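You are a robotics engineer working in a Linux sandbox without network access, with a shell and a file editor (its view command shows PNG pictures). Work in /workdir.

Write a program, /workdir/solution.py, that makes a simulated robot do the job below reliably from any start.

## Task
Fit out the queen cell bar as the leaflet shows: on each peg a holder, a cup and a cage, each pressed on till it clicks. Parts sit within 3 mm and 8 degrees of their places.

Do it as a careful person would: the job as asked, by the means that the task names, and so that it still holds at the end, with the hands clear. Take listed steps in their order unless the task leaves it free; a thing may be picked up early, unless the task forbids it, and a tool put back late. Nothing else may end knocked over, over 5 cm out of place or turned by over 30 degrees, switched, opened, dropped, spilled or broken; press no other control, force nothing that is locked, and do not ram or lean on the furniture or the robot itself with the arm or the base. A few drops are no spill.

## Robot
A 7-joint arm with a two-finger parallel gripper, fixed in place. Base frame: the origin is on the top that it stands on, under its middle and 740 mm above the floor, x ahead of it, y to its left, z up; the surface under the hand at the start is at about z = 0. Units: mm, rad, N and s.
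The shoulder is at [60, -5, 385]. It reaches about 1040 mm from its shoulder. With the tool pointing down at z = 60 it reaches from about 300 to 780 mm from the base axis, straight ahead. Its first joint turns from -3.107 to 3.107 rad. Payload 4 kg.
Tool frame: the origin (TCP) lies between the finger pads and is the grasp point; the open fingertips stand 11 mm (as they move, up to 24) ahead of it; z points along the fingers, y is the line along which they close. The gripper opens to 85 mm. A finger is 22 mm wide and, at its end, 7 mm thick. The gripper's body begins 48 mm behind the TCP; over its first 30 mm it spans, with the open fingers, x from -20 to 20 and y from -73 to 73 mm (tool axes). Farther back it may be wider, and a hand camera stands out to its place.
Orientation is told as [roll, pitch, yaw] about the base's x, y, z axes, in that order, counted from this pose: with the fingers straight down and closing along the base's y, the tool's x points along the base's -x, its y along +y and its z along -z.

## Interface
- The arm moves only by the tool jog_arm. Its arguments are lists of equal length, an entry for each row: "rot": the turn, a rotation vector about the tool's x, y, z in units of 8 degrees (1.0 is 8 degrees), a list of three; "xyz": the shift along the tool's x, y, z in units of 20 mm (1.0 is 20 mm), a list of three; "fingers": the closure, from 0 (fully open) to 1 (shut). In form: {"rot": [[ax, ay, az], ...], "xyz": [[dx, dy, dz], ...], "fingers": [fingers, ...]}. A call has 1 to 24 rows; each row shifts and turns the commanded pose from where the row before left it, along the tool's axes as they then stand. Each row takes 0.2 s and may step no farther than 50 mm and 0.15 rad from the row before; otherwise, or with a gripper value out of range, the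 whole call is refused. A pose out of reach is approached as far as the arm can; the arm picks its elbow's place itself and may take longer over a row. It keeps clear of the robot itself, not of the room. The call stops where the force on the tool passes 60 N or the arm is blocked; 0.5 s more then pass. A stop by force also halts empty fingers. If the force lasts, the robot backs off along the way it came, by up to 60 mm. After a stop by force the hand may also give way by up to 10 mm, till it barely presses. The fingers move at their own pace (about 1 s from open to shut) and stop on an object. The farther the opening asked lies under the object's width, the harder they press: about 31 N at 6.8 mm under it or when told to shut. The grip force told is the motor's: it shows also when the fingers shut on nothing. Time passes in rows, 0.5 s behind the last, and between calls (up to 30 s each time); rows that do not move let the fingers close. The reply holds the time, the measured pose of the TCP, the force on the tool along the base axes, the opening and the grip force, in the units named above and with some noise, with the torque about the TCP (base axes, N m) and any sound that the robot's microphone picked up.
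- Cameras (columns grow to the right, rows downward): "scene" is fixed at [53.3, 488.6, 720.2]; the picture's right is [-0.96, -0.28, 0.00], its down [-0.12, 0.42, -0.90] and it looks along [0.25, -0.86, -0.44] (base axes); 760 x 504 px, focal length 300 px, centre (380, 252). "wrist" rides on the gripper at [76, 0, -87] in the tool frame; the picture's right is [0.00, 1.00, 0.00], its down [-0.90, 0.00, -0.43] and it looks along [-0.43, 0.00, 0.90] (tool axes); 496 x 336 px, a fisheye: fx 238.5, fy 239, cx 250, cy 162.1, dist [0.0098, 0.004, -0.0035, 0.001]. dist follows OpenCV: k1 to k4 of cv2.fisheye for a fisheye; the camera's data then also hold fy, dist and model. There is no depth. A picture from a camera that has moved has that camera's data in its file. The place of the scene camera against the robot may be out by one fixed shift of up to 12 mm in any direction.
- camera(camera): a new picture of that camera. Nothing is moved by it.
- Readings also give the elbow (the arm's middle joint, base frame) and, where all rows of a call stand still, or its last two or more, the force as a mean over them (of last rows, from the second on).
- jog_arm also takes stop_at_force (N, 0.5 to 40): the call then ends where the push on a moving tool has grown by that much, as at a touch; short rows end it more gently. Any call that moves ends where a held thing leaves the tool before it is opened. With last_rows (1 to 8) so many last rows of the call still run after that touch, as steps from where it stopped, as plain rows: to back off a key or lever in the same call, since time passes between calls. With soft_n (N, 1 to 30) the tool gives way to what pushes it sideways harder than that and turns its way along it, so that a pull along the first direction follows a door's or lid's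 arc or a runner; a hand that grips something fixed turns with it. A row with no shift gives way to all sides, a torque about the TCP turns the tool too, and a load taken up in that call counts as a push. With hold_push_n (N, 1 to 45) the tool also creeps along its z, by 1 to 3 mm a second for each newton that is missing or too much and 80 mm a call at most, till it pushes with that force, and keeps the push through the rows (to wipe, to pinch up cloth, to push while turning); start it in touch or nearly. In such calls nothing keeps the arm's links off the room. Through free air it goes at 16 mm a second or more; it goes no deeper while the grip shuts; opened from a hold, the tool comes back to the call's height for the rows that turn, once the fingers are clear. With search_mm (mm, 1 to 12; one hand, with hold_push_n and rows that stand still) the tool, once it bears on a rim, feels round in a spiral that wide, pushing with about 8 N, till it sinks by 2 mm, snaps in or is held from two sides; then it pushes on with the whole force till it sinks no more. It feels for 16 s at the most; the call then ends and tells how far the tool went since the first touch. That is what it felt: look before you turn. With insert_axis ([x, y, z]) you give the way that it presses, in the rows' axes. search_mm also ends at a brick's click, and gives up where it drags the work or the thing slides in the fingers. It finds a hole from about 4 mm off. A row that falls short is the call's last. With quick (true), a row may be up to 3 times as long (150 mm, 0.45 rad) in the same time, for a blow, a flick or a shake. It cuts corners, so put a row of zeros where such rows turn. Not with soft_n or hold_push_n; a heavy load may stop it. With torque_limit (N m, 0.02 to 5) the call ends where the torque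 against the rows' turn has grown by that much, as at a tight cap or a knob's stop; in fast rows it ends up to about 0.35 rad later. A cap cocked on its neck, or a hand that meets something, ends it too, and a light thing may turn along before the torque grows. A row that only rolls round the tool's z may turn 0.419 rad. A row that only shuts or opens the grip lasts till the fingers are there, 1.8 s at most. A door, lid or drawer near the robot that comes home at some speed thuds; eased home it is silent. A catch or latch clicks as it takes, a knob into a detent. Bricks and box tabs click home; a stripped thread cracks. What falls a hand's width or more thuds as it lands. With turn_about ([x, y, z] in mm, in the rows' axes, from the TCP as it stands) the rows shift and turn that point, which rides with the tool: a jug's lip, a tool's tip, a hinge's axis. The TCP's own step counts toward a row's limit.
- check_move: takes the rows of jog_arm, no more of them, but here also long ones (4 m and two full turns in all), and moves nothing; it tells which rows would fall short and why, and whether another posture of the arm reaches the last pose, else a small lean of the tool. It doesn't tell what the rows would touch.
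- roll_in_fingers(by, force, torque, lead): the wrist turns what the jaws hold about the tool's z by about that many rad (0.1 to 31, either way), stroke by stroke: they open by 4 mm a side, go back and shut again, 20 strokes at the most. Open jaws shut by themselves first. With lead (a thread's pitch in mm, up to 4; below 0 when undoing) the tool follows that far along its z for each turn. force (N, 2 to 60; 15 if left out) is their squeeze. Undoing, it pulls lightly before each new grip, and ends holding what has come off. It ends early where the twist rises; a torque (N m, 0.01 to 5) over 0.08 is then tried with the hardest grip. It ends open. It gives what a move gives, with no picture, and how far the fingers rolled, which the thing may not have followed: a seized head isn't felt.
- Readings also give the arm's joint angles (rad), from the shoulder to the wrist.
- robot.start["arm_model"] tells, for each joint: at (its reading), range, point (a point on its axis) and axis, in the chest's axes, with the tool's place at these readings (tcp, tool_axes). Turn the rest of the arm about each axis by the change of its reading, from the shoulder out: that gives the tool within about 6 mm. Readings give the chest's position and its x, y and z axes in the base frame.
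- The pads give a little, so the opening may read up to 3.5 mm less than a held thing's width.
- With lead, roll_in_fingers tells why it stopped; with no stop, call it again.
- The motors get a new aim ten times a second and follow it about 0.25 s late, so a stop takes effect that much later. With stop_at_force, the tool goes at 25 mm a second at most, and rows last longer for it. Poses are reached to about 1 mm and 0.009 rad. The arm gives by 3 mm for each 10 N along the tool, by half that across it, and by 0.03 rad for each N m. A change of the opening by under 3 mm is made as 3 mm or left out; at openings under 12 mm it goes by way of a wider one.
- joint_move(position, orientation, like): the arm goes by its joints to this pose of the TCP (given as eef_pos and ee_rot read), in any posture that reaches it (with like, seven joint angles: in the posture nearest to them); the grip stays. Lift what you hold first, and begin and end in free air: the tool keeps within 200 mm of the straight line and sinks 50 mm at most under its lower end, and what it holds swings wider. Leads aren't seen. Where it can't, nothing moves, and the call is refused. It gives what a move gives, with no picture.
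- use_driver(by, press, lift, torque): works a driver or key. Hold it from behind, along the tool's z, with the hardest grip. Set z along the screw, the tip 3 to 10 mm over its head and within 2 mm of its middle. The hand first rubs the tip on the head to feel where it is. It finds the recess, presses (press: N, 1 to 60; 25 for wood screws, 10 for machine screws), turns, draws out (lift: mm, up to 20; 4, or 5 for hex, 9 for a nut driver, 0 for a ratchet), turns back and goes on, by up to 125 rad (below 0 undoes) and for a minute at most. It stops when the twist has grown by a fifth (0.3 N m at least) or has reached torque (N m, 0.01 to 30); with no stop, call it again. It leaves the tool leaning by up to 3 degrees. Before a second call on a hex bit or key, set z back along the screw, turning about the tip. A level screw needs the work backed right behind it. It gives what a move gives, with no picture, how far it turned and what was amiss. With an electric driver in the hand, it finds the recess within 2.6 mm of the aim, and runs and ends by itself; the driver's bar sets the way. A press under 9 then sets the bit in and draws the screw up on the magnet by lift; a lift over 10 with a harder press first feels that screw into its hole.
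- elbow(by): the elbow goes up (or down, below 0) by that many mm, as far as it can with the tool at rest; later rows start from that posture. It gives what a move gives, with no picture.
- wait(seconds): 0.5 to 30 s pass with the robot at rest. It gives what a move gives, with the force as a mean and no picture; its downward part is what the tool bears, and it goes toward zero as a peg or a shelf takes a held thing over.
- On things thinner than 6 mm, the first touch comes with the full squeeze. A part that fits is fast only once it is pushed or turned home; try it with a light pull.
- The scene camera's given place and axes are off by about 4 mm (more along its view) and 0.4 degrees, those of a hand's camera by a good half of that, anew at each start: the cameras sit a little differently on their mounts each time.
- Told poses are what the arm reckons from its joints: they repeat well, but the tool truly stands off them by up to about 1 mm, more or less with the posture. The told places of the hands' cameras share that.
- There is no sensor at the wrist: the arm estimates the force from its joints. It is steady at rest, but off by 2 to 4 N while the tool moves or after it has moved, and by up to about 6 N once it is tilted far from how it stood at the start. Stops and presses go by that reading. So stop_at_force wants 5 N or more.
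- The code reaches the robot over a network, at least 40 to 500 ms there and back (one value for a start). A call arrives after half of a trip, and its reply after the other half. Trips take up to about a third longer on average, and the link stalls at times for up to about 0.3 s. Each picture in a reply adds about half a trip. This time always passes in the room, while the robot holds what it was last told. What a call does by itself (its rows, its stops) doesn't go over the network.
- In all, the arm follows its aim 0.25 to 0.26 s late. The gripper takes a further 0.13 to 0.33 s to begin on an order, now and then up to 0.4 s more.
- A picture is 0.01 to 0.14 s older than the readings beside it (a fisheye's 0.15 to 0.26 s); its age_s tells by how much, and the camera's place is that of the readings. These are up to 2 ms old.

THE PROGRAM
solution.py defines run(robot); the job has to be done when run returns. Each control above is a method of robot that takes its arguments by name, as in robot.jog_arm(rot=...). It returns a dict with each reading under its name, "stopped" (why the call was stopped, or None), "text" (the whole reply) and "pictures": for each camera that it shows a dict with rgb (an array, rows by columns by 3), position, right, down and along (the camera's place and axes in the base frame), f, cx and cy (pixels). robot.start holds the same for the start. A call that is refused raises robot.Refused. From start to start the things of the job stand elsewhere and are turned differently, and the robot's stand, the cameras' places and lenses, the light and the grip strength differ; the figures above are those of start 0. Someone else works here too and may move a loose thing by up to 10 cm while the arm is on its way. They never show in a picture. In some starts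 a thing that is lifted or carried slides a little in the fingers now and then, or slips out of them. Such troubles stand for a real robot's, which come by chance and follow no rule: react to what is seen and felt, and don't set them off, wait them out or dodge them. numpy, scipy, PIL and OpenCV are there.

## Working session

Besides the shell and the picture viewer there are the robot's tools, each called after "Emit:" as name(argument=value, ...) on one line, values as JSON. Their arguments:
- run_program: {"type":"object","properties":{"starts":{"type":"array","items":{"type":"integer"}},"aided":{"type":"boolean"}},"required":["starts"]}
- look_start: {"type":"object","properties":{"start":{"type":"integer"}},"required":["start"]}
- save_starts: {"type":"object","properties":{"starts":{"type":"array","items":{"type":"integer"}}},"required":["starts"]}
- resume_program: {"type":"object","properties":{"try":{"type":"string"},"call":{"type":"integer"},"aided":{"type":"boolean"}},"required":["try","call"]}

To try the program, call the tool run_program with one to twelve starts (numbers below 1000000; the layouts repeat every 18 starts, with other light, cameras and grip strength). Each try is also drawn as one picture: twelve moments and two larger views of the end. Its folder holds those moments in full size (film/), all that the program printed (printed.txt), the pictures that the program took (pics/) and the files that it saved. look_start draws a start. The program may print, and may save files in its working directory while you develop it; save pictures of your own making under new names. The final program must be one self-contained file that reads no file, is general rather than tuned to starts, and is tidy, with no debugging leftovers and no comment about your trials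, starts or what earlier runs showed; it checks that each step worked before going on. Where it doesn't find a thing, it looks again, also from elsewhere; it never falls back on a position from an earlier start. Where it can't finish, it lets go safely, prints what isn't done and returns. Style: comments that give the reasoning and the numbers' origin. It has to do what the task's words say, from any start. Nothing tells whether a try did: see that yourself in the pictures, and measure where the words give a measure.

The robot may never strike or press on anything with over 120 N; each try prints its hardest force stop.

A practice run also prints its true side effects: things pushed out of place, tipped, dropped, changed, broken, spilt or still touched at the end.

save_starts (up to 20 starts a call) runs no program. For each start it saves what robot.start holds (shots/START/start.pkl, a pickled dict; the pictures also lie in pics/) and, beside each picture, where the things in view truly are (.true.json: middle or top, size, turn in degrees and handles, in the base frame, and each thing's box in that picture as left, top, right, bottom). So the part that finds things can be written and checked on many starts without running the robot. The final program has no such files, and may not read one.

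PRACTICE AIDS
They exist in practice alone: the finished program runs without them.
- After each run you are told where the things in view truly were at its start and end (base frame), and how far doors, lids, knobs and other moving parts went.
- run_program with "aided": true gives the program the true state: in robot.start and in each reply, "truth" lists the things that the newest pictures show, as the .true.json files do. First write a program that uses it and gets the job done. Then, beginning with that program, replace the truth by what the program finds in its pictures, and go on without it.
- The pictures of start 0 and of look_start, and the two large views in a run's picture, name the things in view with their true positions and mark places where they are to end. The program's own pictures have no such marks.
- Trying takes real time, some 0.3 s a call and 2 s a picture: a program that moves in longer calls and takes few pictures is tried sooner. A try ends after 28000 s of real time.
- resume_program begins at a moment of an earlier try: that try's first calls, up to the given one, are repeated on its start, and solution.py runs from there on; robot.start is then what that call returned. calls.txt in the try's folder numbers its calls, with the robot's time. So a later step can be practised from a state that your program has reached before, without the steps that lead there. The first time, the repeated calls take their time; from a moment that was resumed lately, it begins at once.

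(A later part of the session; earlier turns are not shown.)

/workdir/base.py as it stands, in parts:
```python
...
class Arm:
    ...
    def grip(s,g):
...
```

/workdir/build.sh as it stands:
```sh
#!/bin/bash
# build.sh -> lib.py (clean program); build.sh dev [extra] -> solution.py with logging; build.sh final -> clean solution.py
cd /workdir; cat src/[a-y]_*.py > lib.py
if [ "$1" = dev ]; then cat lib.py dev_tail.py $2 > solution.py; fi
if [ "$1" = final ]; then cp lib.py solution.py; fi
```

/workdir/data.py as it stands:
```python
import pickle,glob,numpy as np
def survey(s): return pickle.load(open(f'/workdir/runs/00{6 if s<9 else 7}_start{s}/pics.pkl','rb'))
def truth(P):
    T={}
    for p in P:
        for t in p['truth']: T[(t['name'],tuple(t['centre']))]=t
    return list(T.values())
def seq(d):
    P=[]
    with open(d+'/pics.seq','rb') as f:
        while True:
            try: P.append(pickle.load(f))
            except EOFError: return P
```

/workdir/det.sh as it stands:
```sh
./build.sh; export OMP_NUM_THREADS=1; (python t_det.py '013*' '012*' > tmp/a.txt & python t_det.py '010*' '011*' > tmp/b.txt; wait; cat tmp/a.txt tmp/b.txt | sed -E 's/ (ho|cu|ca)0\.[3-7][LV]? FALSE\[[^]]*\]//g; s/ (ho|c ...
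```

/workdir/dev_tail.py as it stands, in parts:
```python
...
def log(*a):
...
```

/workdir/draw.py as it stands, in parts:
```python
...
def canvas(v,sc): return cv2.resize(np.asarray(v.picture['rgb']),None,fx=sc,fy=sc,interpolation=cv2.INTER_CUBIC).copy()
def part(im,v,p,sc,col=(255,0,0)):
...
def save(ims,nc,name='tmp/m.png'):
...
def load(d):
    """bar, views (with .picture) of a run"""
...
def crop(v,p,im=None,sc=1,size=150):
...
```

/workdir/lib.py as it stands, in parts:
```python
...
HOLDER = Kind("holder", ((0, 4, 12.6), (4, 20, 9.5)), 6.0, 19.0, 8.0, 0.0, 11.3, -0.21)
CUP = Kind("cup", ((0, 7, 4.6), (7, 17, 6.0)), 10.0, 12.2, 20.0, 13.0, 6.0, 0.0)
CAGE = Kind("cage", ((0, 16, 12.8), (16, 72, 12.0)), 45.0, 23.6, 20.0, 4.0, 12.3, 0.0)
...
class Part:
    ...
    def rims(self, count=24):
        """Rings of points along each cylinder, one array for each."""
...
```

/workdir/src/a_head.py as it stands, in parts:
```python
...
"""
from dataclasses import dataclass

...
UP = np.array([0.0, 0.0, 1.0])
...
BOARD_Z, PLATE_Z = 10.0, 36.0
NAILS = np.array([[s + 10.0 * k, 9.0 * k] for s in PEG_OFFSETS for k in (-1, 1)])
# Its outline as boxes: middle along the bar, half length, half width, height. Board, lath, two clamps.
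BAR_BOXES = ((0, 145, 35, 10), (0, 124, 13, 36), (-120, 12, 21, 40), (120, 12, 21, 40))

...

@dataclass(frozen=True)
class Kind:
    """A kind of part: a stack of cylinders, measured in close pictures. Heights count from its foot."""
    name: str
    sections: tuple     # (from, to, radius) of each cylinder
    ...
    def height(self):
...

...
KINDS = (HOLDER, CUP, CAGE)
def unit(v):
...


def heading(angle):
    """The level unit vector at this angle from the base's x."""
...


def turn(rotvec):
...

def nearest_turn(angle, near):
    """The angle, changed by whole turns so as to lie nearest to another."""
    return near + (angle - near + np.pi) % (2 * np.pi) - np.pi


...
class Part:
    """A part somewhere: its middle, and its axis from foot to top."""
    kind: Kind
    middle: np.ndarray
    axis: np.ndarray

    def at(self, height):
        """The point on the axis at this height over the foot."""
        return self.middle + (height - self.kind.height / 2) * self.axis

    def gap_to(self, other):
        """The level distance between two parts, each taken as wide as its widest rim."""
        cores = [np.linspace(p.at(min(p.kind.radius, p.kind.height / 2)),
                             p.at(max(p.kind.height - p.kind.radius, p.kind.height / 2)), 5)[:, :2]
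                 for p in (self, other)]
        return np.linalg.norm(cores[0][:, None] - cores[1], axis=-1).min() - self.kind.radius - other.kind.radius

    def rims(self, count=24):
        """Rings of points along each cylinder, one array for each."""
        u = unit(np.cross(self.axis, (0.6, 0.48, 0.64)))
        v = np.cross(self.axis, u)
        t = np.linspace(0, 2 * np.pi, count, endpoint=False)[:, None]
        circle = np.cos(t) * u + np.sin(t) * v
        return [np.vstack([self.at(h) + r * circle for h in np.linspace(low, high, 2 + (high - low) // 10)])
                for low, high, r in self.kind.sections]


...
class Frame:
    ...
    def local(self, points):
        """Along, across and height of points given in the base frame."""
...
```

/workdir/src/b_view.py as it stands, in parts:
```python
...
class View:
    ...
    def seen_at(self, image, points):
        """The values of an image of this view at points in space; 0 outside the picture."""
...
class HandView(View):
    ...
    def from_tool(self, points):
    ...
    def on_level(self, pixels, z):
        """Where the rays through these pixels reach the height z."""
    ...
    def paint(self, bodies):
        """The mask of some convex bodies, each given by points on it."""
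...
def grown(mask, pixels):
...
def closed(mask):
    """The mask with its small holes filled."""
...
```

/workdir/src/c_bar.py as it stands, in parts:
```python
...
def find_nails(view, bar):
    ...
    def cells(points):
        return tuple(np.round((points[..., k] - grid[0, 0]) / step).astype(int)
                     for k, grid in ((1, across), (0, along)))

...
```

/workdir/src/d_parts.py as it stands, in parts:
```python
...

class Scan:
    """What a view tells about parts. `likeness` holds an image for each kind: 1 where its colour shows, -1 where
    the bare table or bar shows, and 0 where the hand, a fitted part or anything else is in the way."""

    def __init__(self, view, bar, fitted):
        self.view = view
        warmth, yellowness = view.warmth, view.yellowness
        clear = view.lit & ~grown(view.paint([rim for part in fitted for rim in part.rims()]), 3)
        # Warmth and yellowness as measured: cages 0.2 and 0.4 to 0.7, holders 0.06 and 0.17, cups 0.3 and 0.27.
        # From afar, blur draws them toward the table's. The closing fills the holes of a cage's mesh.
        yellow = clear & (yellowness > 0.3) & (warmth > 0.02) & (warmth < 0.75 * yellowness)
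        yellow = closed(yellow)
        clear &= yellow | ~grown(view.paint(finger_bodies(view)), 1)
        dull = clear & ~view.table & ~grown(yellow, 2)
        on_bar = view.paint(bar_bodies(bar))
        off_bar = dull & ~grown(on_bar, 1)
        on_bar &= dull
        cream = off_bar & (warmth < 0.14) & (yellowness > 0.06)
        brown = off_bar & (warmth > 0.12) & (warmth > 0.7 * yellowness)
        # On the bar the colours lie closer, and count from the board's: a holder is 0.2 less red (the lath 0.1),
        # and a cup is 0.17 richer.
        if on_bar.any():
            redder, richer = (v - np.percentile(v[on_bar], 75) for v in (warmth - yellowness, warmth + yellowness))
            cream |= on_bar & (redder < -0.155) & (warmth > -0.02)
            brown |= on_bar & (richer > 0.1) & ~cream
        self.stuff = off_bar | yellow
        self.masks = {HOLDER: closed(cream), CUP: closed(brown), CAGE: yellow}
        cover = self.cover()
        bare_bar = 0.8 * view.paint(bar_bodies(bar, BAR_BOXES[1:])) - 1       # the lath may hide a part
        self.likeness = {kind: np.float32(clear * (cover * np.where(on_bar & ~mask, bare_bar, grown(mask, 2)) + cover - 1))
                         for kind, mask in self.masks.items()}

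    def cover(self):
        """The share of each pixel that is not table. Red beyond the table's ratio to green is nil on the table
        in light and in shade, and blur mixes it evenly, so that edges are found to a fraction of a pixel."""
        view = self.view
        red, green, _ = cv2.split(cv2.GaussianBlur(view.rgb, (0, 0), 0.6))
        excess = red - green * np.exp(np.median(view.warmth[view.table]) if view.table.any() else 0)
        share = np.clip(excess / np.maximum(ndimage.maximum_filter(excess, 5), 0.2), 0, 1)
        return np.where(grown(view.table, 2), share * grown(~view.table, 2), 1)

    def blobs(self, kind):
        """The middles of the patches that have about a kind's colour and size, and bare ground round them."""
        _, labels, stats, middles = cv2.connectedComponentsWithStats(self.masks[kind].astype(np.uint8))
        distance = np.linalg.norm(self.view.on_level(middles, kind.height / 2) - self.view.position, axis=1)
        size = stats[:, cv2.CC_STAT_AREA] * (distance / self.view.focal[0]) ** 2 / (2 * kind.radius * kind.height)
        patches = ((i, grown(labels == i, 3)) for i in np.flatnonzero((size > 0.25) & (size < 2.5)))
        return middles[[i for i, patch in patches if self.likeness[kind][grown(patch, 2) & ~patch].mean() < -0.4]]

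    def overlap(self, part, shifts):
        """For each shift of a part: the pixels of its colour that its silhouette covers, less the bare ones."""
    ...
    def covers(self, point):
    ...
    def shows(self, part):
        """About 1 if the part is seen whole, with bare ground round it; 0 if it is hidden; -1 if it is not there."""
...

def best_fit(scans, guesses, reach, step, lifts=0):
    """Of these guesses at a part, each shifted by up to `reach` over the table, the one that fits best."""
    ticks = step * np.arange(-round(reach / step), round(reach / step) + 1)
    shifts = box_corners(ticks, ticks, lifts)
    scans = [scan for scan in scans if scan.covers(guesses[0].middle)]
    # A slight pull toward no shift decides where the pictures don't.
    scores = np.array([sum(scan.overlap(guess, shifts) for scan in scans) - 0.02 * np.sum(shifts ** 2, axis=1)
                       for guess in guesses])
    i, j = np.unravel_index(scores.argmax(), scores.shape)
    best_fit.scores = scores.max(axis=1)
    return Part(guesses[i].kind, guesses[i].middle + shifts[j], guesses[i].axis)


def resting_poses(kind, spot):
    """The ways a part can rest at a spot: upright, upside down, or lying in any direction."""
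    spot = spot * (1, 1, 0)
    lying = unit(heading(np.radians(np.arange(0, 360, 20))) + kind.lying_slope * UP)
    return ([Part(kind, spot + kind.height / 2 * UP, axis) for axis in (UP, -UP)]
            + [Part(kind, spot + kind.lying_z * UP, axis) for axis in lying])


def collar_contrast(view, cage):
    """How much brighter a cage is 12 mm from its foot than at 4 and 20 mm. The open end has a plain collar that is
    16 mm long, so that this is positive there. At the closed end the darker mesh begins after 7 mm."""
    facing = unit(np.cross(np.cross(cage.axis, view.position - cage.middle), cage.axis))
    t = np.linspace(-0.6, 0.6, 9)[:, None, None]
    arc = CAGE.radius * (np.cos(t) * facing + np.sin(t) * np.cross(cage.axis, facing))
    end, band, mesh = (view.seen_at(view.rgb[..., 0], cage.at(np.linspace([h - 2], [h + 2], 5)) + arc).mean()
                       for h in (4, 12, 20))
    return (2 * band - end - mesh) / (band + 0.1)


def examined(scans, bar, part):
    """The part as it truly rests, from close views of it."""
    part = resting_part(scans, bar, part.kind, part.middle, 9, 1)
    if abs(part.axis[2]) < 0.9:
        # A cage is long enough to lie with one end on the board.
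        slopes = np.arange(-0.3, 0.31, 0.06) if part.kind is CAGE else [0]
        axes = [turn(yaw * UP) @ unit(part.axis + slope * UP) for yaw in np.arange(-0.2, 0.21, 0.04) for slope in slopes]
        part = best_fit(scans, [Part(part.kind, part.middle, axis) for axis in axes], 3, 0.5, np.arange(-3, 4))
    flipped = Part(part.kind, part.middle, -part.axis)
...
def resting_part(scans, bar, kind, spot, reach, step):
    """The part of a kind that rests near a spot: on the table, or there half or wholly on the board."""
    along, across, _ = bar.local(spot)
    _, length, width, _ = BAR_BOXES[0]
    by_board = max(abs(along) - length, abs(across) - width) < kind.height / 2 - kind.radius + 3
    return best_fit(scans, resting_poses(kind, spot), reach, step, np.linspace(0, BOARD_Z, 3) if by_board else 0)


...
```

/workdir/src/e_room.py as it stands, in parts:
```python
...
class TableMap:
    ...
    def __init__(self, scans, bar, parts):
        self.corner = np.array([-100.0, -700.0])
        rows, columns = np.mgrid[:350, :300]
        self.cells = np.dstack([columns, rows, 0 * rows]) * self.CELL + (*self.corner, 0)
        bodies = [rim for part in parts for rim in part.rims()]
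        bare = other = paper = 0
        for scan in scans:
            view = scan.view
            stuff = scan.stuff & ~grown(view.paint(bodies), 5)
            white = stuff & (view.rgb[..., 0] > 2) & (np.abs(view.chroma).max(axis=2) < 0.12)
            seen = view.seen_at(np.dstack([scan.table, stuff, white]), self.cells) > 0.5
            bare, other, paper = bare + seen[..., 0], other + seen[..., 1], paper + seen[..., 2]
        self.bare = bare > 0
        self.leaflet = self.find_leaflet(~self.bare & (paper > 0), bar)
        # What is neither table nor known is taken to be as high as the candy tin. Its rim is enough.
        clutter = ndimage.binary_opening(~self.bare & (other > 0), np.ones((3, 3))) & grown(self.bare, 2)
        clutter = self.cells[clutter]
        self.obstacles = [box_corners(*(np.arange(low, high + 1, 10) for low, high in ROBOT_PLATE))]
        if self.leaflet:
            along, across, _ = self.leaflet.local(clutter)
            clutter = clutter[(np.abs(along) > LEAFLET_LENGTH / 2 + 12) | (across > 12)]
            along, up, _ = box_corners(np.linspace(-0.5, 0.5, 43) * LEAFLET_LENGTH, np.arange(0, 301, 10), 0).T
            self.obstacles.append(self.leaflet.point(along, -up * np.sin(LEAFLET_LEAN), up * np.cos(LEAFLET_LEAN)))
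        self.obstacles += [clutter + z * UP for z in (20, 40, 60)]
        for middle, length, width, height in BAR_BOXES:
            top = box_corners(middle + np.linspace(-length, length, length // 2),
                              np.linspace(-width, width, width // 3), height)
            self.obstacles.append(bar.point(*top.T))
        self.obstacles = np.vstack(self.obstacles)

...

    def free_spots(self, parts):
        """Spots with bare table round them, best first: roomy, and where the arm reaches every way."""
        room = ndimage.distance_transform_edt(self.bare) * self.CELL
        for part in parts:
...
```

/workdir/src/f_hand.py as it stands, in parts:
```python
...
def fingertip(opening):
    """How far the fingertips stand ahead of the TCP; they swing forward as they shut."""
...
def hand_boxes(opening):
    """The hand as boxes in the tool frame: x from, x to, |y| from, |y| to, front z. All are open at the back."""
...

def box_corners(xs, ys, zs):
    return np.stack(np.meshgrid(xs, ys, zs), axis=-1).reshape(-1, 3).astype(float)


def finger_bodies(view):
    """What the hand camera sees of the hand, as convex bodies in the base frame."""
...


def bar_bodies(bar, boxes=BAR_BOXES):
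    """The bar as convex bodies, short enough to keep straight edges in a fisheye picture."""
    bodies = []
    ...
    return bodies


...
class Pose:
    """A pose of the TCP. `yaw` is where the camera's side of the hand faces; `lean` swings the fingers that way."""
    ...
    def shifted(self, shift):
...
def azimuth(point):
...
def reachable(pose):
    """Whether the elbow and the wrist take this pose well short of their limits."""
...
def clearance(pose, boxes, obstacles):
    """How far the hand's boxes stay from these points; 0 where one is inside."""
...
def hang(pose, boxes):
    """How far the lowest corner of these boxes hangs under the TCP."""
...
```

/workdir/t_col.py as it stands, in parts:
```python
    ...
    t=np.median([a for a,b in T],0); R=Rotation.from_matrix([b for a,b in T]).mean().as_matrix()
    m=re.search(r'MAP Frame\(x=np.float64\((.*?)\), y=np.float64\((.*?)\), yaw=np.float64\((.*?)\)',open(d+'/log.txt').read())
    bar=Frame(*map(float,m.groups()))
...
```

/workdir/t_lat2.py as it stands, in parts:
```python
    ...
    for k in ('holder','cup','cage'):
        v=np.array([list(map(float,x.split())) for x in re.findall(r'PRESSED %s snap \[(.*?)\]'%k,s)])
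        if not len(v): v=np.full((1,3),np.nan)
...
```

```bash
cd /workdir && python - <<'E'
s=open('/workdir/src/d_parts.py').read()
s=s.replace("clear &= yellow | ~grown(view.paint(finger_bodies(view)), 1)","clear &= yellow | ~grown(view.paint(finger_bodies(view) + bar_bodies(bar, *CLAMPS)), 1)")
s=s.replace("view.paint(bar_bodies(bar))","view.paint(bar_bodies(bar, BOARD, LATH))").replace("bar_bodies(bar, BAR_BOXES[1:])","bar_bodies(bar, LATH)").replace("BAR_BOXES[0]","BOARD")
open('/workdir/src/d_parts.py','w').write(s)
s=open('/workdir/src/f_hand.py').read()
s=s.replace("def bar_bodies(bar, boxes=BAR_BOXES):","def bar_bodies(bar, *boxes):").replace('"""The bar as convex','"""Boxes of the bar as convex')
open('/workdir/src/f_hand.py','w').write(s)
s=open('/workdir/src/a_head.py').read()
s=s.replace('''half width, height. Board, lath, two clamps.
BAR_BOXES = ((0, 145, 35, 10), (0, 124, 13, 36), (-120, 12, 21, 40), (120, 12, 21, 40))''','''half width, height.
BOARD, LATH, CLAMPS = (0, 145, 35, BOARD_Z), (0, 124, 13, PLATE_Z), ((-120, 12, 21, 40), (120, 12, 21, 40))''')
open('/workdir/src/a_head.py','w').write(s)
s=open('/workdir/src/e_room.py').read()
s=s.replace("in BAR_BOXES:","in (BOARD, LATH, *CLAMPS):").replace("(np.abs(view.chroma).max(axis=2) < 0.12)","(view.warmth < 0.12) & (view.yellowness < 0.12)").replace("scan.table","view.table")
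open('/workdir/src/e_room.py','w').write(s)
E
./build.sh; cat > t_acc.py <<'E'
from draw import *
import glob,re
R=[]
for d in sorted(glob.glob('runs/01[12]*')):
    bar,V=load(d); L=open(d+'/log.txt').read().split('\n'); byc={v.call:v for v in V}
    pic=None
    for l in L:
        m=re.match(r'(\d+) \S+ PIC',l)
        if m and int(m.group(1)) in byc: pic=byc[int(m.group(1))]
        f=lambda: np.array(re.search(r'\[(.*?)\]',l).group(1).split(),float)
        if l.startswith('HOVER'):
            kind={k.name:k for k in KINDS}[l.split()[1]]; hs=Scan(pic,bar,[]); oh=f()
            h=best_fit([hs],[Part(kind,oh+(2,-2,0),UP)],10,0.25)
        if l.startswith('CLOSE'):
            cs=Scan(pic,bar,[]); oc=f(); c=best_fit([cs],[h],3,0.25); b=best_fit([cs,hs],[h],3,0.25); X=pic.tool_axes[:,0]; Y=pic.tool_axes[:,1]
            sh=(hs.shows(h),cs.shows(c))
            if min(sh)<0.2: print(d[9:],pic.call,kind.name,np.array(sh),l)
        if l.startswith('PRESSED') and 'snap' in l:
            along=f()@heading(bar.yaw)
            R.append((int(d.split('start')[1]),KINDS.index(kind),along,along+(oh-oc)@X,along+(h.middle-oc)@X,along+(c.middle-oc)@X,along+(b.middle-oc)@X,(c.middle-h.middle)@Y))
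R=np.array(R); np.save('tmp/R.npy',R)
print('cols: old close, old hover, new hover, new close, both, dy')
for k in range(3):
    r=R[R[:,1]==k][:,2:]; print(KINDS[k].name,'mean',r.mean(0),'std',r.std(0),'max',np.abs(r).max(0))
E
python t_acc.py
```

```text
start10 208 cup [ 0.94 -0.91] CLOSE [442.9 187.7   8.5] -1.0
start11 125 holder [ 0.86 -0.92] CLOSE [581.7 -35.3  10. ] -0.67
start11 283 cup [0.9 0. ] CLOSE [333.   74.8   8.5] 0.0
start2 257 cup [0.88 0.06] CLOSE [490.6  19.2   8.5] 0.39
start2 390 cage [0.61 0.09] CLOSE [165.9 -40.5  36. ] 0.28
start7 96 holder [ 0.98 -1.  ] CLOSE [ 495.1 -162.1   10. ] -1.0
start8 270 cup [0.76 0.06] CLOSE [290.2 -43.1   8.5] 0.09
start9 67 holder [ 0.92 -0.8 ] CLOSE [694.7 -39.9  10. ] -0.93
start9 318 cup [ 0.34 -0.29] CLOSE [655.6  79.1   8.5] 0.03
start9 457 cage [0.71 0.11] CLOSE [522.6  66.4  36. ] 0.01
start13 402 cage [0.61 0.08] CLOSE [176.6 -38.6  36. ] 0.33
start16 260 cup [-0.05 -0.52] CLOSE [443.1  20.1   8.5] 0.0
cols: old close, old hover, new hover, new close, both, dy
holder mean [0.22 0.27 0.36 0.6  0.53 0.05] std [0.51 0.53 0.55 0.56 0.51 0.3 ] max [2.1  1.78 2.02 2.62 2.53 0.83]
cup mean [ 0.02  0.   -0.05  0.17  0.11  0.15] std [0.55 0.62 0.59 0.59 0.58 0.31] max [1.6  1.49 1.31 1.66 1.66 0.76]
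cage mean [0.93 0.71 0.02 0.37 0.27 0.13] std [0.34 0.44 0.92 0.92 0.98 0.31] max [1.5  1.36 2.61 5.11 5.08 0.89]
```

```bash
cd /workdir && python - <<'E'
s=open('t_acc.py').read()
s=s.replace("R=[]\n","R=[];ims=[]\ndef show():\n    for s,p in ((hs,h),(cs,c)):\n        im=canvas(s.view,3); part(im,s.view,p,3); ims.extend([crop(s.view,p,im,3,170),crop(s.view,p,np.uint8(np.dstack([s.likeness[p.kind]*127+128]*3)),1,170)])\n")
s=s.replace("print(d[9:],pic.call,kind.name,np.array(sh),l)","print(d[9:],pic.call,kind.name,np.array(sh),l); (-0.7<min(sh)<0) and show()")
s=s.replace("R=np.array(R);","            if max(map(abs,R[-1][4:6]))>1.8: print('OFF',d[9:],pic.call,np.array(R[-1])); show()\nsave(ims,8);R=np.array(R);")
open('t_acc.py','w').write(s)
E
python t_acc.py | grep OFF
```

```text
OFF start11 376 [11.    2.    0.5   0.33 -2.44 -0.57 -1.12  0.33]
OFF start11 405 [11.    2.    0.9   0.89 -2.61 -1.84 -2.09 -0.21]
OFF start2 100 [2.   0.   2.1  1.78 2.02 2.62 2.53 0.83]
OFF start9 463 [9.   2.   1.   0.8  2.07 5.11 5.08 0.89]
OFF start15 339 [15.    2.    0.57 -0.18 -2.27 -1.04 -1.29 -0.21]
```

View /workdir/tmp/m.png

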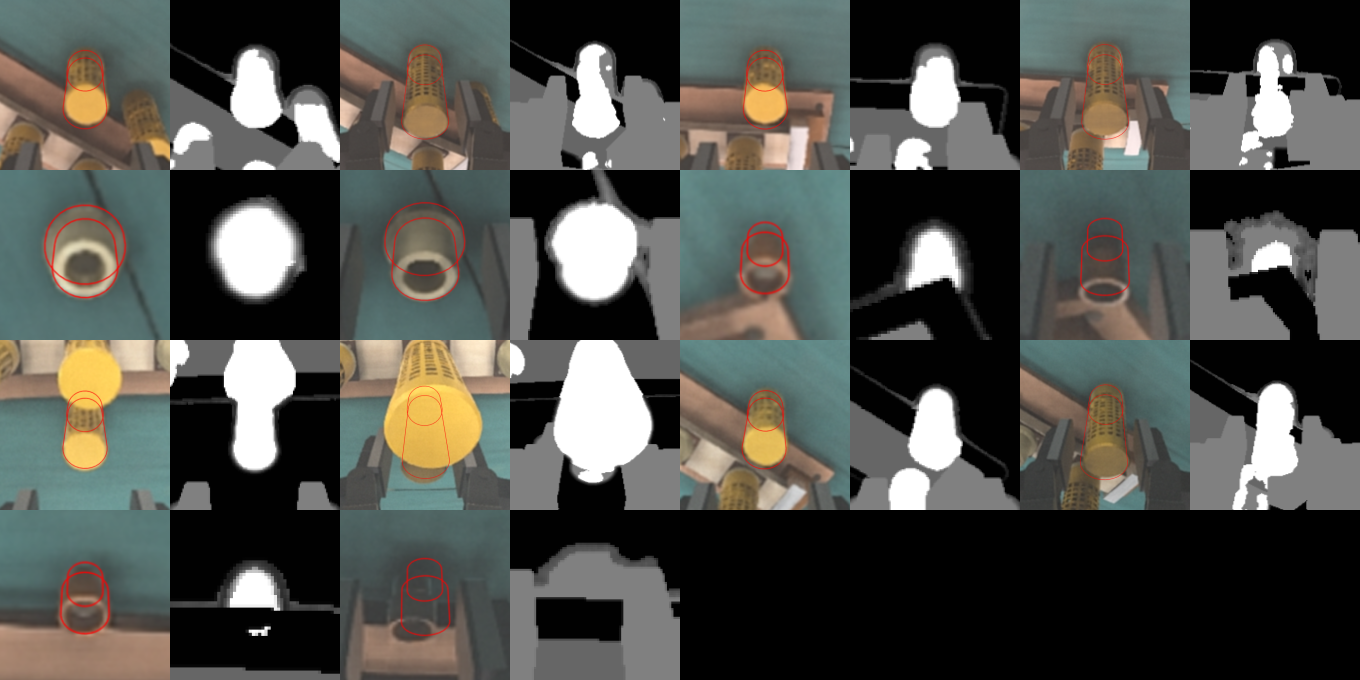

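```bash
cd /workdir && python - <<'E'
s=open('/workdir/src/d_parts.py').read()
a=s.index('class Scan'); b=s.index('    def cover(')
s=s[:a]+'''class Scan:
    """What a view tells about parts. `likeness` holds an image for each kind: 1 where its colour shows, -1 where
    the table shows, and about 0 on the hand, the bar, the `known` parts and all else that may hide one.

    In the hand's shade colours fade. With `any_colour`, all that is not known counts as the part that is sought.
    """

    def __init__(self, view, bar, known, any_colour=False):
        self.view = view
        warmth, yellowness = view.warmth, view.yellowness
        clear = view.lit & ~grown(view.paint([rim for part in known for rim in part.rims()]), 3)
        # Warmth and yellowness as measured: cages 0.2 and 0.4 to 0.7, holders 0.06 and 0.17, cups 0.3 and 0.27.
        yellow = closed(clear & (yellowness > 0.3) & (warmth > 0.02) & (warmth < 0.75 * yellowness))
        clear &= yellow | ~grown(view.paint(finger_bodies(view) + bar_bodies(bar, *CLAMPS)), 1)
        dull = clear & ~view.table & ~grown(yellow, 2)
        bar_mask = view.paint(bar_bodies(bar, BOARD, LATH))
        on_bar, off_bar = dull & bar_mask, dull & ~grown(bar_mask, 1)
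        cream = off_bar & (warmth < 0.14) & (yellowness > 0.06)
        brown = off_bar & (warmth > 0.12) & (warmth > 0.7 * yellowness)
        # On the bar the colours lie closer together, so they count from the board's: a holder is 0.2 less red
        # (the lath 0.1), and a cup is 0.17 richer or more.
        if on_bar.any():
            redder, richer = (v - np.percentile(v[on_bar], 75) for v in (warmth - yellowness, warmth + yellowness))
            cream |= on_bar & (redder < -0.155) & (warmth > -0.02)
            brown |= on_bar & (richer > 0.1) & ~cream
        self.stuff = closed(off_bar | yellow)
        self.masks = {HOLDER: closed(cream), CUP: closed(brown), CAGE: yellow}
        cover = self.cover()
        self.likeness = {}
        for kind, mask in self.masks.items():
            match = np.where(bar_mask & ~mask, -0.1, grown(mask | self.stuff & any_colour, 2))
            self.likeness[kind] = np.float32(clear * (cover * match + cover - 1))

'''+s[b:]
s=s.replace("if self.likeness[kind][grown(patch, 2) & ~patch].mean() < -0.4]]","if np.median(self.likeness[kind][grown(patch, 2) & ~patch]) < 0]]")
open('/workdir/src/d_parts.py','w').write(s)
s=open('t_acc.py').read()
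s=s.replace("hs=Scan(pic,bar,[]); oh=f()","oh=f(); hs=Scan(pic,bar,others(),True)").replace("cs=Scan(pic,bar,[])","cs=Scan(pic,bar,others(),True)")
s=s.replace("def show():","def others(): return [Part(K[t['name']],np.array(t['centre']),UP) for t in pic.truth if t['name'] in K and np.linalg.norm(oh-t['centre'])>8]\ndef show():")
s=s.replace("b=best_fit([cs,hs],[h],3,0.25)","b=c if cs.shows(c)>0.4 else h")
open('t_acc.py','w').write(s)
E
./build.sh; python t_acc.py;  bash det.sh | grep -E "FALSE|\(|!|/[4-9]"
```

```text
start10 208 cup [ 0.9  -0.91] CLOSE [442.9 187.7   8.5] -1.0
start11 125 holder [ 0.89 -0.64] CLOSE [581.7 -35.3  10. ] -0.67
start11 283 cup [0.81 0.  ] CLOSE [333.   74.8   8.5] 0.0
OFF start2 100 [2.   0.   2.1  1.78 2.02 2.95 2.95 0.97]
OFF start2 263 [2.   1.   1.   0.62 0.88 2.35 2.35 0.57]
start2 390 cage [0.37 0.15] CLOSE [165.9 -40.5  36. ] 0.28
start7 96 holder [ 0.98 -1.  ] CLOSE [ 495.1 -162.1   10. ] -1.0
start7 434 cage [0.61 0.19] CLOSE [198.5  22.2  36. ] 0.59
start8 270 cup [0.83 0.18] CLOSE [290.2 -43.1   8.5] 0.09
start9 67 holder [ 0.91 -0.77] CLOSE [694.7 -39.9  10. ] -0.93
start9 318 cup [0.52 0.11] CLOSE [655.6  79.1   8.5] 0.03
start9 457 cage [0.45 0.01] CLOSE [522.6  66.4  36. ] 0.01
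start16 260 cup [0.31 0.1 ] CLOSE [443.1  20.1   8.5] 0.0
OFF start17 387 [17.    2.    1.5   0.98  1.63  1.85  1.85 -0.12]
cols: old close, old hover, new hover, new close, both, dy
holder mean [0.22 0.27 0.35 0.6  0.6  0.05] std [0.51 0.53 0.55 0.56 0.56 0.32] max [2.1  1.78 2.02 2.95 2.95 0.97]
cup mean [ 0.02  0.   -0.04  0.37  0.34  0.17] std [0.55 0.62 0.63 0.68 0.67 0.34] max [1.6  1.49 1.49 2.35 2.35 1.01]
cage mean [0.93 0.71 0.3  0.72 0.58 0.19] std [0.34 0.44 0.59 0.39 0.5  0.26] max [1.5  1.36 1.63 1.85 1.85 0.71]
012_start13 12 12 0+10s cu6.0/1 cu5.8/1 ca2.9V/1!U cu2.2/2 cu0.8 FALSE[-200.  449.    8.] []
012_start14 12 12 0+9s ho6.1/0 cu4.4/1 ca2.8/0 ho1.0L FALSE[ 918. -167.   11.] []
012_start15 12 12 0+10s ca7.8/1 ca5.5V/1!U cu2.7/2 ho1.1L FALSE[879. 359.  11.] []
012_start16 12 12 0+9s cu6.9/1 ho5.7/1 cu2.2/1 ho0.9L FALSE[ 868. -215.   11.] []
012_start17 12 12 0+13s ho5.9/1 ca5.2V/1!U ca4.8/3 ho1.0L FALSE[ 925. -169.   11.] cu0.8L FALSE[-132.  462.    6.] []
013_start0 12 12 0+11s ca5.9L/2 ho5.1L/1 ho1.6L/5 ho0.9L FALSE[ 922. -217.   11.] cu0.8L FALSE[-153.  398.    6.] []
013_start12 12 12 0+9s cu6.2/1 ca4.4L/0 cu2.3L/4 []
013_start16 12 12 0+11s cu5.3L/1 ca5.2L/5 ho3.5L/1 ca3.2L/3 cu2.7L/0 ho0.9L FALSE[ 870. -215.   11.] []
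013_start9 10 12 0+12s cu6.3L/1 cu5.0L/2 ho4.8L/3 ho2.5L FALSE[487. -89.  11.] ho0.9L FALSE[ 921. -167.   11.] [('cup holder', [487.0, -79.0, 11.0]), ('cell cup', [-728.0, 125.0, -734.0])]
010_start2 12 12 0+11s cu5.9/1 ho4.9/0 ho3.5/1 ho0.8L FALSE[ 873. -315.   11.] []
010_start4 12 12 0+10s cu7.1/2 ho5.2/2 ca3.1/2 ho0.9L FALSE[ 926. -266.   11.] []
010_start5 12 12 0+8s ho5.6/1 cu4.5/3 cu2.9/1 ho2.3/0 ho0.9L FALSE[ 927. -168.   11.] []
010_start6 12 12 0+12s ca7.2/0 ho5.9/1 cu2.9/1 ho2.2/1 ho0.8L FALSE[ 874. -216.   11.] []
011_start10 12 12 0+12s cu6.8/1 ho5.5/0 ca3.7/1 ho1.1L FALSE[ 930. -268.   11.] ho0.8L FALSE[518. 364.  11.] []
011_start2 12 12 0+11s ho5.6/1 ho4.7/1 ho3.5/1 ho0.8L FALSE[ 870. -314.   11.] []
011_start7 12 12 0+10s ca6.5/3 ca5.6V/0!U cu3.8/2 ho0.8L FALSE[ 922. -267.   11.] []
011_start9 12 12 0+11s ca7.1/1 ho5.0/1 cu3.0/1 ho0.9L FALSE[ 920. -167.   11.] []
```

View /workdir/tmp/m.png

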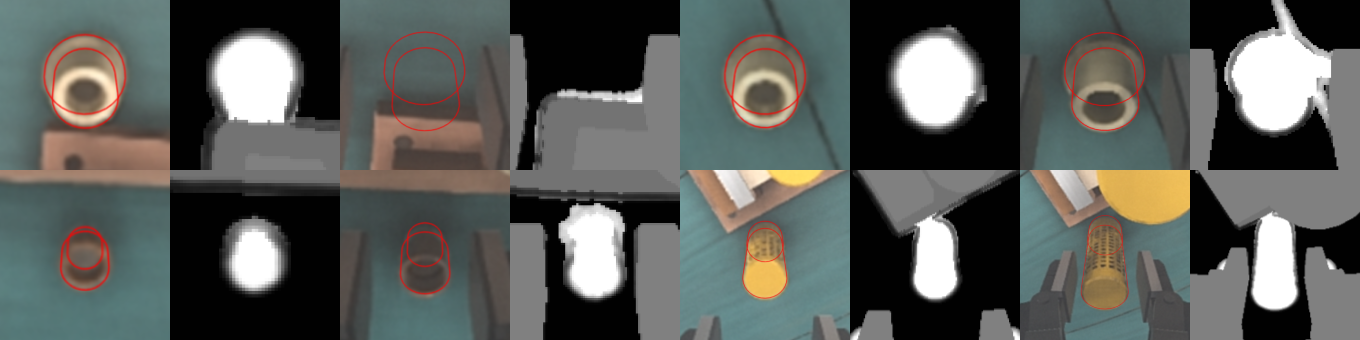

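```bash
cd /workdir && grep -c pop runs/01[12]*/log.txt | tr '\n' ' '; cat > t_sl.py <<'E'
from draw import *
import glob
def detail(v):
    l=np.log(v.rgb); return cv2.GaussianBlur(l,(0,0),0.8)-cv2.GaussianBlur(l,(0,0),2.5)
def detail2(v):
    l=cv2.GaussianBlur(np.log(v.rgb[...,0]),(0,0),0.8); return np.dstack([np.gradient(l,axis=0),3*np.gradient(cv2.GaussianBlur(v.warmth,(0,0),0.8),axis=0)])
R={}
G={k.name:[] for k in KINDS}
for d in sorted(glob.glob('runs/01[012]*')):
    bar,V=load(d)
    for a,b in zip(V,V[1:]):
        if a.who.endswith('take>look') and b.who.endswith('press_on>look'):
            kind=min(KINDS,key=lambda k:abs(k.grip_width-a.opening)); G[kind.name]+=[a.opening]
            held=Part(kind,np.array([0,0,24+kind.grip_z-kind.height/2]),-UP)
            m=~grown(~a.paint([a.from_tool(r) for r in held.rims()]),2)
            r,c=np.nonzero(m)
            for name,f in (('dog',detail),('grad',detail2)):
                A,B=f(a),f(b); out=[]
                for sel in (r>=0,r<np.median(r),r>=np.median(r)):
                    s=np.array([np.corrcoef(A[r[sel],c[sel]].ravel(),B[r[sel]+k,c[sel]].ravel())[0,1] for k in range(-12,13)])
                    out+=[s[11:14].max(),s[11:14].max()-np.delete(s,[11,12,13]).max()]
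                R.setdefault((kind.name,name),[]).append(out)
for k,v in R.items(): v=np.array(v); print(k,len(v),'min',v.min(0),'p10',np.percentile(v,10,0),'med',np.median(v,0))
for k,v in G.items(): print(k,np.percentile(v,[0,2,50,98,100]))
E
python t_sl.py
```

```text
runs/011_start10/log.txt:0 runs/011_start11/log.txt:0 runs/011_start2/log.txt:0 runs/011_start7/log.txt:0 runs/011_start8/log.txt:0 runs/011_start9/log.txt:0 runs/012_start12/log.txt:0 runs/012_start13/log.txt:0 runs/012_start14/log.txt:0 runs/012_start15/log.txt:0 runs/012_start16/log.txt:0 runs/012_start17/log.txt:0 ('holder', 'dog') 72 min [ 0.47  0.08  0.17 -0.45  0.74  0.19] p10 [ 0.67  0.21  0.34 -0.13  0.83  0.31] med [0.8  0.36 0.56 0.08 0.93 0.44]
('holder', 'grad') 72 min [ 0.42  0.04 -0.21 -0.66  0.5   0.11] p10 [ 0.55  0.2   0.08 -0.29  0.73  0.27] med [ 0.67  0.31  0.24 -0.    0.85  0.41]
('cup', 'dog') 72 min [ 0.16  0.03  0.18 -0.18  0.19 -0.08] p10 [0.55 0.12 0.52 0.04 0.52 0.1 ] med [0.69 0.29 0.67 0.2  0.72 0.29]
('cup', 'grad') 72 min [-0.06 -0.32  0.28 -0.15 -0.13 -0.33] p10 [ 0.41  0.03  0.76  0.05  0.35 -0.08] med [0.58 0.11 0.86 0.14 0.56 0.07]
('cage', 'dog') 65 min [-0.03 -0.17  0.03 -0.2  -0.05 -0.23] p10 [0.7  0.24 0.78 0.2  0.56 0.15] med [0.84 0.36 0.86 0.28 0.77 0.3 ]
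('cage', 'grad') 65 min [-0.05 -0.2   0.05 -0.41 -0.08 -0.27] p10 [0.54 0.27 0.63 0.26 0.34 0.1 ] med [0.7  0.46 0.73 0.42 0.67 0.28]
holder [18.4  18.64 19.2  19.7  19.8 ]
cup [ 9.9 11.9 12.2 12.5 12.5]
cage [23.  23.1 23.9 24.5 24.6]
```

```bash
cd /workdir
python - <<'E'
s=open('/workdir/src/d_parts.py').read()
s=s[:s.index('def best_fit')]+'''def best_fit(scans, guesses, reach, step, lifts=0):
    """Of these guesses at a part, each shifted over the table by up to `reach`, the one that fits best."""
    ticks = step * np.arange(-round(reach / step), round(reach / step) + 1)
    shifts = grid(ticks, ticks, lifts)
    scans = [scan for scan in scans if scan.covers(guesses[0].middle)]
    # A slight pull toward no shift decides where the pictures don't.
    scores = np.array([sum(scan.overlap(guess, shifts) for scan in scans) - 0.02 * np.sum(shifts ** 2, axis=1)
                       for guess in guesses])
    i, j = np.unravel_index(scores.argmax(), scores.shape)
    return replace(guesses[i], middle=guesses[i].middle + shifts[j])


def collar_contrast(view, cage):
    """How much brighter a cage is 12 mm from its foot than at 4 and 20 mm. The open end has a plain collar,
    16 mm long, so that this is positive there. At the closed end the darker mesh begins after 7 mm."""
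    facing = unit(np.cross(np.cross(cage.axis, view.position - cage.middle), cage.axis))
    t = np.linspace(-0.6, 0.6, 9)[:, None, None]
    arc = CAGE.radius * (np.cos(t) * facing + np.sin(t) * np.cross(cage.axis, facing))
    end, band, mesh = (view.seen_at(view.rgb[..., 0], cage.at(np.linspace([h - 2], [h + 2], 5)) + arc).mean()
                       for h in (4, 12, 20))
    return np.clip((2 * band - end - mesh) / (band + 0.1), -0.2, 0.2)


def resting_part(scans, bar, kind, spot):
    """The part of a kind that rests near a spot: upright, upside down or lying, on the table or on the bar."""
    along, across, _ = bar.local(spot)
    by_bar = max(abs(along) - BOARD[1], abs(across) - BOARD[2]) < kind.height / 2 - kind.radius + 3
    spot = spot * (1, 1, 0)
    guesses = [Part(kind, spot + kind.height / 2 * UP, axis) for axis in (UP, -UP)]
    guesses += [Part(kind, spot + kind.lying_z * UP, unit(level + kind.lying_slope * UP))
                for level in heading(np.radians(np.arange(0, 360, 20)))]
    part = best_fit(scans, guesses, 9 + kind.height / 6, 1, np.arange(0, PLATE_Z + 5, 5) if by_bar else 0)
    if part.lying:
        axes = [turn(yaw * UP) @ part.axis for yaw in np.linspace(-0.2, 0.2, 11)]
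        part = best_fit(scans, [replace(part, axis=axis) for axis in axes], 3, 0.5)
        if by_bar and kind is CAGE:     # it is long enough to lie with one end up on the bar
            axes = [unit(part.axis + slope * UP) for slope in np.linspace(-0.6, 0.6, 17)]
            part = best_fit(scans, [replace(part, axis=axis) for axis in axes], 3, 0.5, np.arange(-3, 4))
    flipped = replace(part, axis=-part.axis)
    if kind is CAGE:        # its silhouette is much the same both ways round
        return max(part, flipped, key=lambda cage: sum(collar_contrast(scan.view, cage) for scan in scans))
    return part


def find_parts(scans, bar):
    """All the loose parts that these scans agree on, the surest first."""
    found = []
    for kind in KINDS:
        # Each blob gives a ray. Its part is on that ray, at the height of one that stands or of one that lies.
        blobs = [scan.blobs(kind) for scan in scans]
        spots = np.vstack([scan.view.on_level(pixels, z) for scan, pixels in zip(scans, blobs)
                           for z in (kind.height / 2, kind.lying_z, kind.lying_z + BOARD_Z, kind.lying_z + PLATE_Z)])
        votes = sum(scan.view.seen_at(cv2.GaussianBlur(scan.likeness[kind], (0, 0), kind.radius / 6), spots)
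                    for scan in scans)
        tried = []
        for spot in spots[np.argsort(-votes)[:np.sum(votes > 1)]]:
            if all(np.linalg.norm(spot - other) > kind.radius + 2 for other in tried):
                part = resting_part(scans, bar, kind, spot)
                tried += [spot, part.middle]
                found.append((sum(scan.shows(part) for scan in scans), part))
    parts = []
    for score, part in sorted(found, key=lambda f: -f[0]):
        # One view is worth 1 at most, and from one side the tin's label can pass for a holder.
        if score > 1.2 and all(part.gap_to(other) > -6 for other in parts):
            parts.append(part)
    return parts


def has_slid(held, before, after):
    """Whether a part sits otherwise in the fingers than when they shut. It can slide only along the picture's
    columns, so that is where its fine pattern, which the light changes least, is sought again."""
    rows, columns = np.nonzero(~grown(~before.paint(map(before.from_tool, held.rims())), 2))
    old, new = (cv2.GaussianBlur(np.log(view.rgb), (0, 0), 0.8) - cv2.GaussianBlur(np.log(view.rgb), (0, 0), 2.5)
                for view in (before, after))
    shifts = np.arange(-14, 15)         # a pixel is 0.6 mm at the fingertips
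    match = np.array([np.corrcoef(old[rows, columns].ravel(), np.roll(new, shift, 0)[rows, columns].ravel())[0, 1]
                      for shift in shifts])
    return match.max() > match[np.abs(shifts) <= 1].max() + 0.03
'''
open('/workdir/src/d_parts.py','w').write(s)

s=open('/workdir/src/a_head.py').read()
s=s.replace("from dataclasses import dataclass","from dataclasses import dataclass, replace")
s=s.replace('''    """A part somewhere: its middle, and its axis from foot to top."""
    kind: Kind
    middle: np.ndarray
    axis: np.ndarray
''','''    """A part somewhere: its middle, its axis from foot to top, and whether that axis is known for sure."""
    kind: Kind
    middle: np.ndarray
    axis: np.ndarray
    sure: bool = False

    @property
    def lying(self):
        return abs(self.axis[2]) < 0.9

    @property
    def ready(self):
        """Whether it stands upright on the table."""
        return self.axis[2] > 0.9 and self.at(0)[2] < 3
''')
s=s.replace('''def nearest_turn''','''def grid(xs, ys, zs):
    """All the points with these coordinates; the corners of a box if there are two of each."""
    return np.stack(np.meshgrid(xs, ys, zs), axis=-1).reshape(-1, 3).astype(float)


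def nearest_turn''')
open('/workdir/src/a_head.py','w').write(s)
s=open('/workdir/src/f_hand.py').read()
a=s.index('def box_corners'); b=s.index('def finger_bodies')
open('/workdir/src/f_hand.py','w').write(s[:a]+s[b:])
E
sed -i 's/box_corners/grid/g' src/*.py
sed -i 's/(points\[..., k\] - grid\[0, 0\])/(points[..., k] - ticks[0, 0])/; s/for k, grid in ((1, across)/for k, ticks in ((1, across)/' src/c_bar.py
cat > src/g_grasp.py <<'E'


@dataclass
class Grasp:
    """A way to take a part. `tip` is the change of lean that turns it toward upright before it is put down,
    and `aside` shifts the pads along their width, away from something that it lies against."""
    part: Part
    yaw: float
    lean: float
    tip: float = 0.0
    aside: float = 0.0

    @property
    def direct(self):
        """Whether the part can go straight to the bar in this grip."""
        return self.part.ready and self.lean == 0

    @property
    def endwise(self):
        return abs(heading(self.yaw + np.pi / 2) @ self.part.axis) > 0.7

    @property
    def width(self):
        return self.part.kind.height if self.endwise else self.part.kind.grip_width

    @property
    def opening(self):
        """6 mm of room on each side: thrice the error of a part's place."""
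        return max(self.width, 2 * self.part.kind.radius) + 12

    @property
    def pose(self):
        part, kind = self.part, self.part.kind
        # A leaning pad's corner dips under the fingertip's middle. It has to clear the table, both now and
        # when the part is stood up, and a holder's flange too.
        dip = PAD_WIDTH / 2 * abs(np.sin(self.lean))
        upright_dip = PAD_WIDTH / 2 * np.sin(sum(QUARTER_TURN)) if part.lying else dip
        point = part.at(kind.height / 2 if self.endwise else
                        max(kind.grip_z, upright_dip + (5.5 if kind is HOLDER else 1.5)))
        if part.axis[2] < 0.9:
            bottom = np.vstack(part.rims())[:, 2].min()
            wanted = point[2] - 5 if part.lying else bottom + kind.height - 27
            point[2] = max(wanted, (bottom if bottom > 4 else 0) + dip + 1.2)
        pose = Pose(point + self.aside * heading(self.yaw), self.yaw, self.lean)
        return pose.shifted(-fingertip(self.width) * pose.axes[:, 2])


def possible_grasps(part):
    """Grasps of a part, each with a cost that counts the wrist's turn and the handling that is left to do."""
    outward = azimuth(part.middle)
    leans = np.radians([0, 10, -10, 20, -20, 30, -30, 40, -40])
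    if part.lying:
        yaws = nearest_turn(np.arctan2(part.axis[1], part.axis[0]) + np.radians([0, 90, 180, 270]), outward)
        grasps = [Grasp(part, yaws[0], *QUARTER_TURN)]
    else:
        yaws = outward + np.radians(np.arange(-150, 151, 10))
        grasps = [Grasp(part, yaw, *QUARTER_TURN, aside=2.0) for yaw in yaws if part.axis[2] < 0]
    grasps += [Grasp(part, yaw, lean) for yaw in yaws for lean in leans]
    grasps += [Grasp(part, yaw, 0.0, aside=aside) for yaw in yaws for aside in (-8.0, 8.0) if not part.ready]
    for grasp in grasps:
        if abs(grasp.yaw - outward) < 2.7:      # the last joint turns by 3.1 each way from outward
            handling = 5 * (grasp.lean != 0) + 20 * (not part.ready and not grasp.tip) + 8 * grasp.endwise
            yield handling + 0.6 * (grasp.yaw - outward) ** 2 + 3 * abs(grasp.lean) + abs(grasp.aside), grasp


def best_grasp(part, obstacles):
    """The cheapest grasp within reach and its cost, which rises steeply as the hand comes near to things."""
    obstacles = obstacles[np.linalg.norm((obstacles - part.middle)[:, :2], axis=1) < 320]
    best_cost, best = np.inf, None
    for cost, grasp in sorted(possible_grasps(part), key=lambda g: g[0]):
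        pose, boxes = grasp.pose, hand_boxes(grasp.opening)
        if cost < best_cost and reachable(pose) and reachable(pose.shifted(100 * UP)):
            room = clearance(pose, boxes, obstacles[obstacles[:, 2] > pose.position[2] - hang(pose, boxes)])
            cost += 40 / np.clip(room, 0.1, 15) - 40 / 15
            if room > 1 and cost < best_cost:
                best_cost, best = cost, grasp
    return best_cost, best
E
python - <<'E'
s=open('/workdir/src/a_head.py').read()
s=s.replace('''

@dataclass(frozen=True)
class Kind''','''PAD_WIDTH = 22.0
STIFFNESS = 2.0         # N for each mm that the arm is sent into something, as measured in pressing

# A fallen part is turned by taking it at this lean and leaning on by a right angle. At the one end the
# camera, at the other the wrist, just stays clear of the table.
QUARTER_TURN = (np.radians(-30), np.radians(90))


@dataclass(frozen=True)
class Kind''')
open('/workdir/src/a_head.py','w').write(s)

s=open('/workdir/src/e_room.py').read()
a=s.index('    def free_spots')
s=s[:a]+'''    def free_spots(self, bar, parts):
        """Spots with bare table round them, the roomiest and nearest first. They keep to the bar's surroundings
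        and to this side of the leaflet, since a wall stands behind the table."""
        room = ndimage.distance_transform_edt(self.bare) * self.CELL
        for part in parts:
            room = np.minimum(room, np.linalg.norm((self.cells - part.middle)[..., :2], axis=-1) - part.kind.height / 2)
        spots, room = self.cells[::6, ::6].reshape(-1, 3), room[::6, ::6].ravel()
        distance = np.linalg.norm(spots - bar.point(0), axis=1)
        fit = (room > 35) & (distance < 330) & (self.leaflet.local(spots)[1] > 60 if self.leaflet else distance < 220)
        return spots[fit][np.argsort((0.15 * distance - np.minimum(room, 70))[fit])]
'''
s=s.replace('''            top = grid(middle + np.linspace(-length, length, length // 2),
                              np.linspace(-width, width, width // 3), height)
            self.obstacles.append(bar.point(*top.T))''','''            box = grid(middle + np.linspace(-length, length, length // 3), np.linspace(-width, width, width // 3),
                       np.arange(height, 5, -16))
            self.obstacles.append(bar.point(*box.T))''')
open('/workdir/src/e_room.py','w').write(s)
E
grep -h -o "stopped in row [0-9]*: .*" runs/0*/log.txt | sed 's/row [0-9]*//; s/at [0-9]* N//' | sort | uniq -c; grep -h -i "reach" runs/0*/log.txt | sed 's/.*q \[[^]]*\]//' | cut -c1-260 | sort | uniq -c | head
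```

```text
      8 stopped in : it sank and bears again, or is held from two sides; the commanded pose is now the measured one
    353 stopped in : the force on the tool changed by as much as was asked; the commanded pose now lies on the row's line, as far along as the tool got
      2 stopped in : the force on the tool passed its limit  (the readings are from after the stop); the commanded pose is now the measured one
      2 stopped in : the held thing left the tool; the commanded pose is now the measured one
     12  out of reach, approached as far as the arm can: row 1
      1  out of reach, approached as far as the arm can: row 1 (row 1: joint 4 at its end (1 is at the shoulder); short by 10.0 mm and 0.105 rad)
      1  out of reach, approached as far as the arm can: row 13 (row 13: joint 4 at its end (1 is at the shoulder); short by 7.0 mm and 0.017 rad)
      1  out of reach, approached as far as the arm can: row 14 (row 14: joint 4 at its end (1 is at the shoulder); short by 13.0 mm and 0.052 rad)
      1  out of reach, approached as far as the arm can: row 6 (row 6: joint 4 at its end (1 is at the shoulder); short by 5.0 mm and 0.017 rad)
      1  out of reach, approached as far as the arm can: row 6 (row 6: joint 4 at its end (1 is at the shoulder); short by 6.0 mm and 0.052 rad)
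      1  out of reach, approached as far as the arm can: row 7 (row 7: joint 4 at its end (1 is at the shoulder); short by 3.0 mm and 0.14 rad)
```

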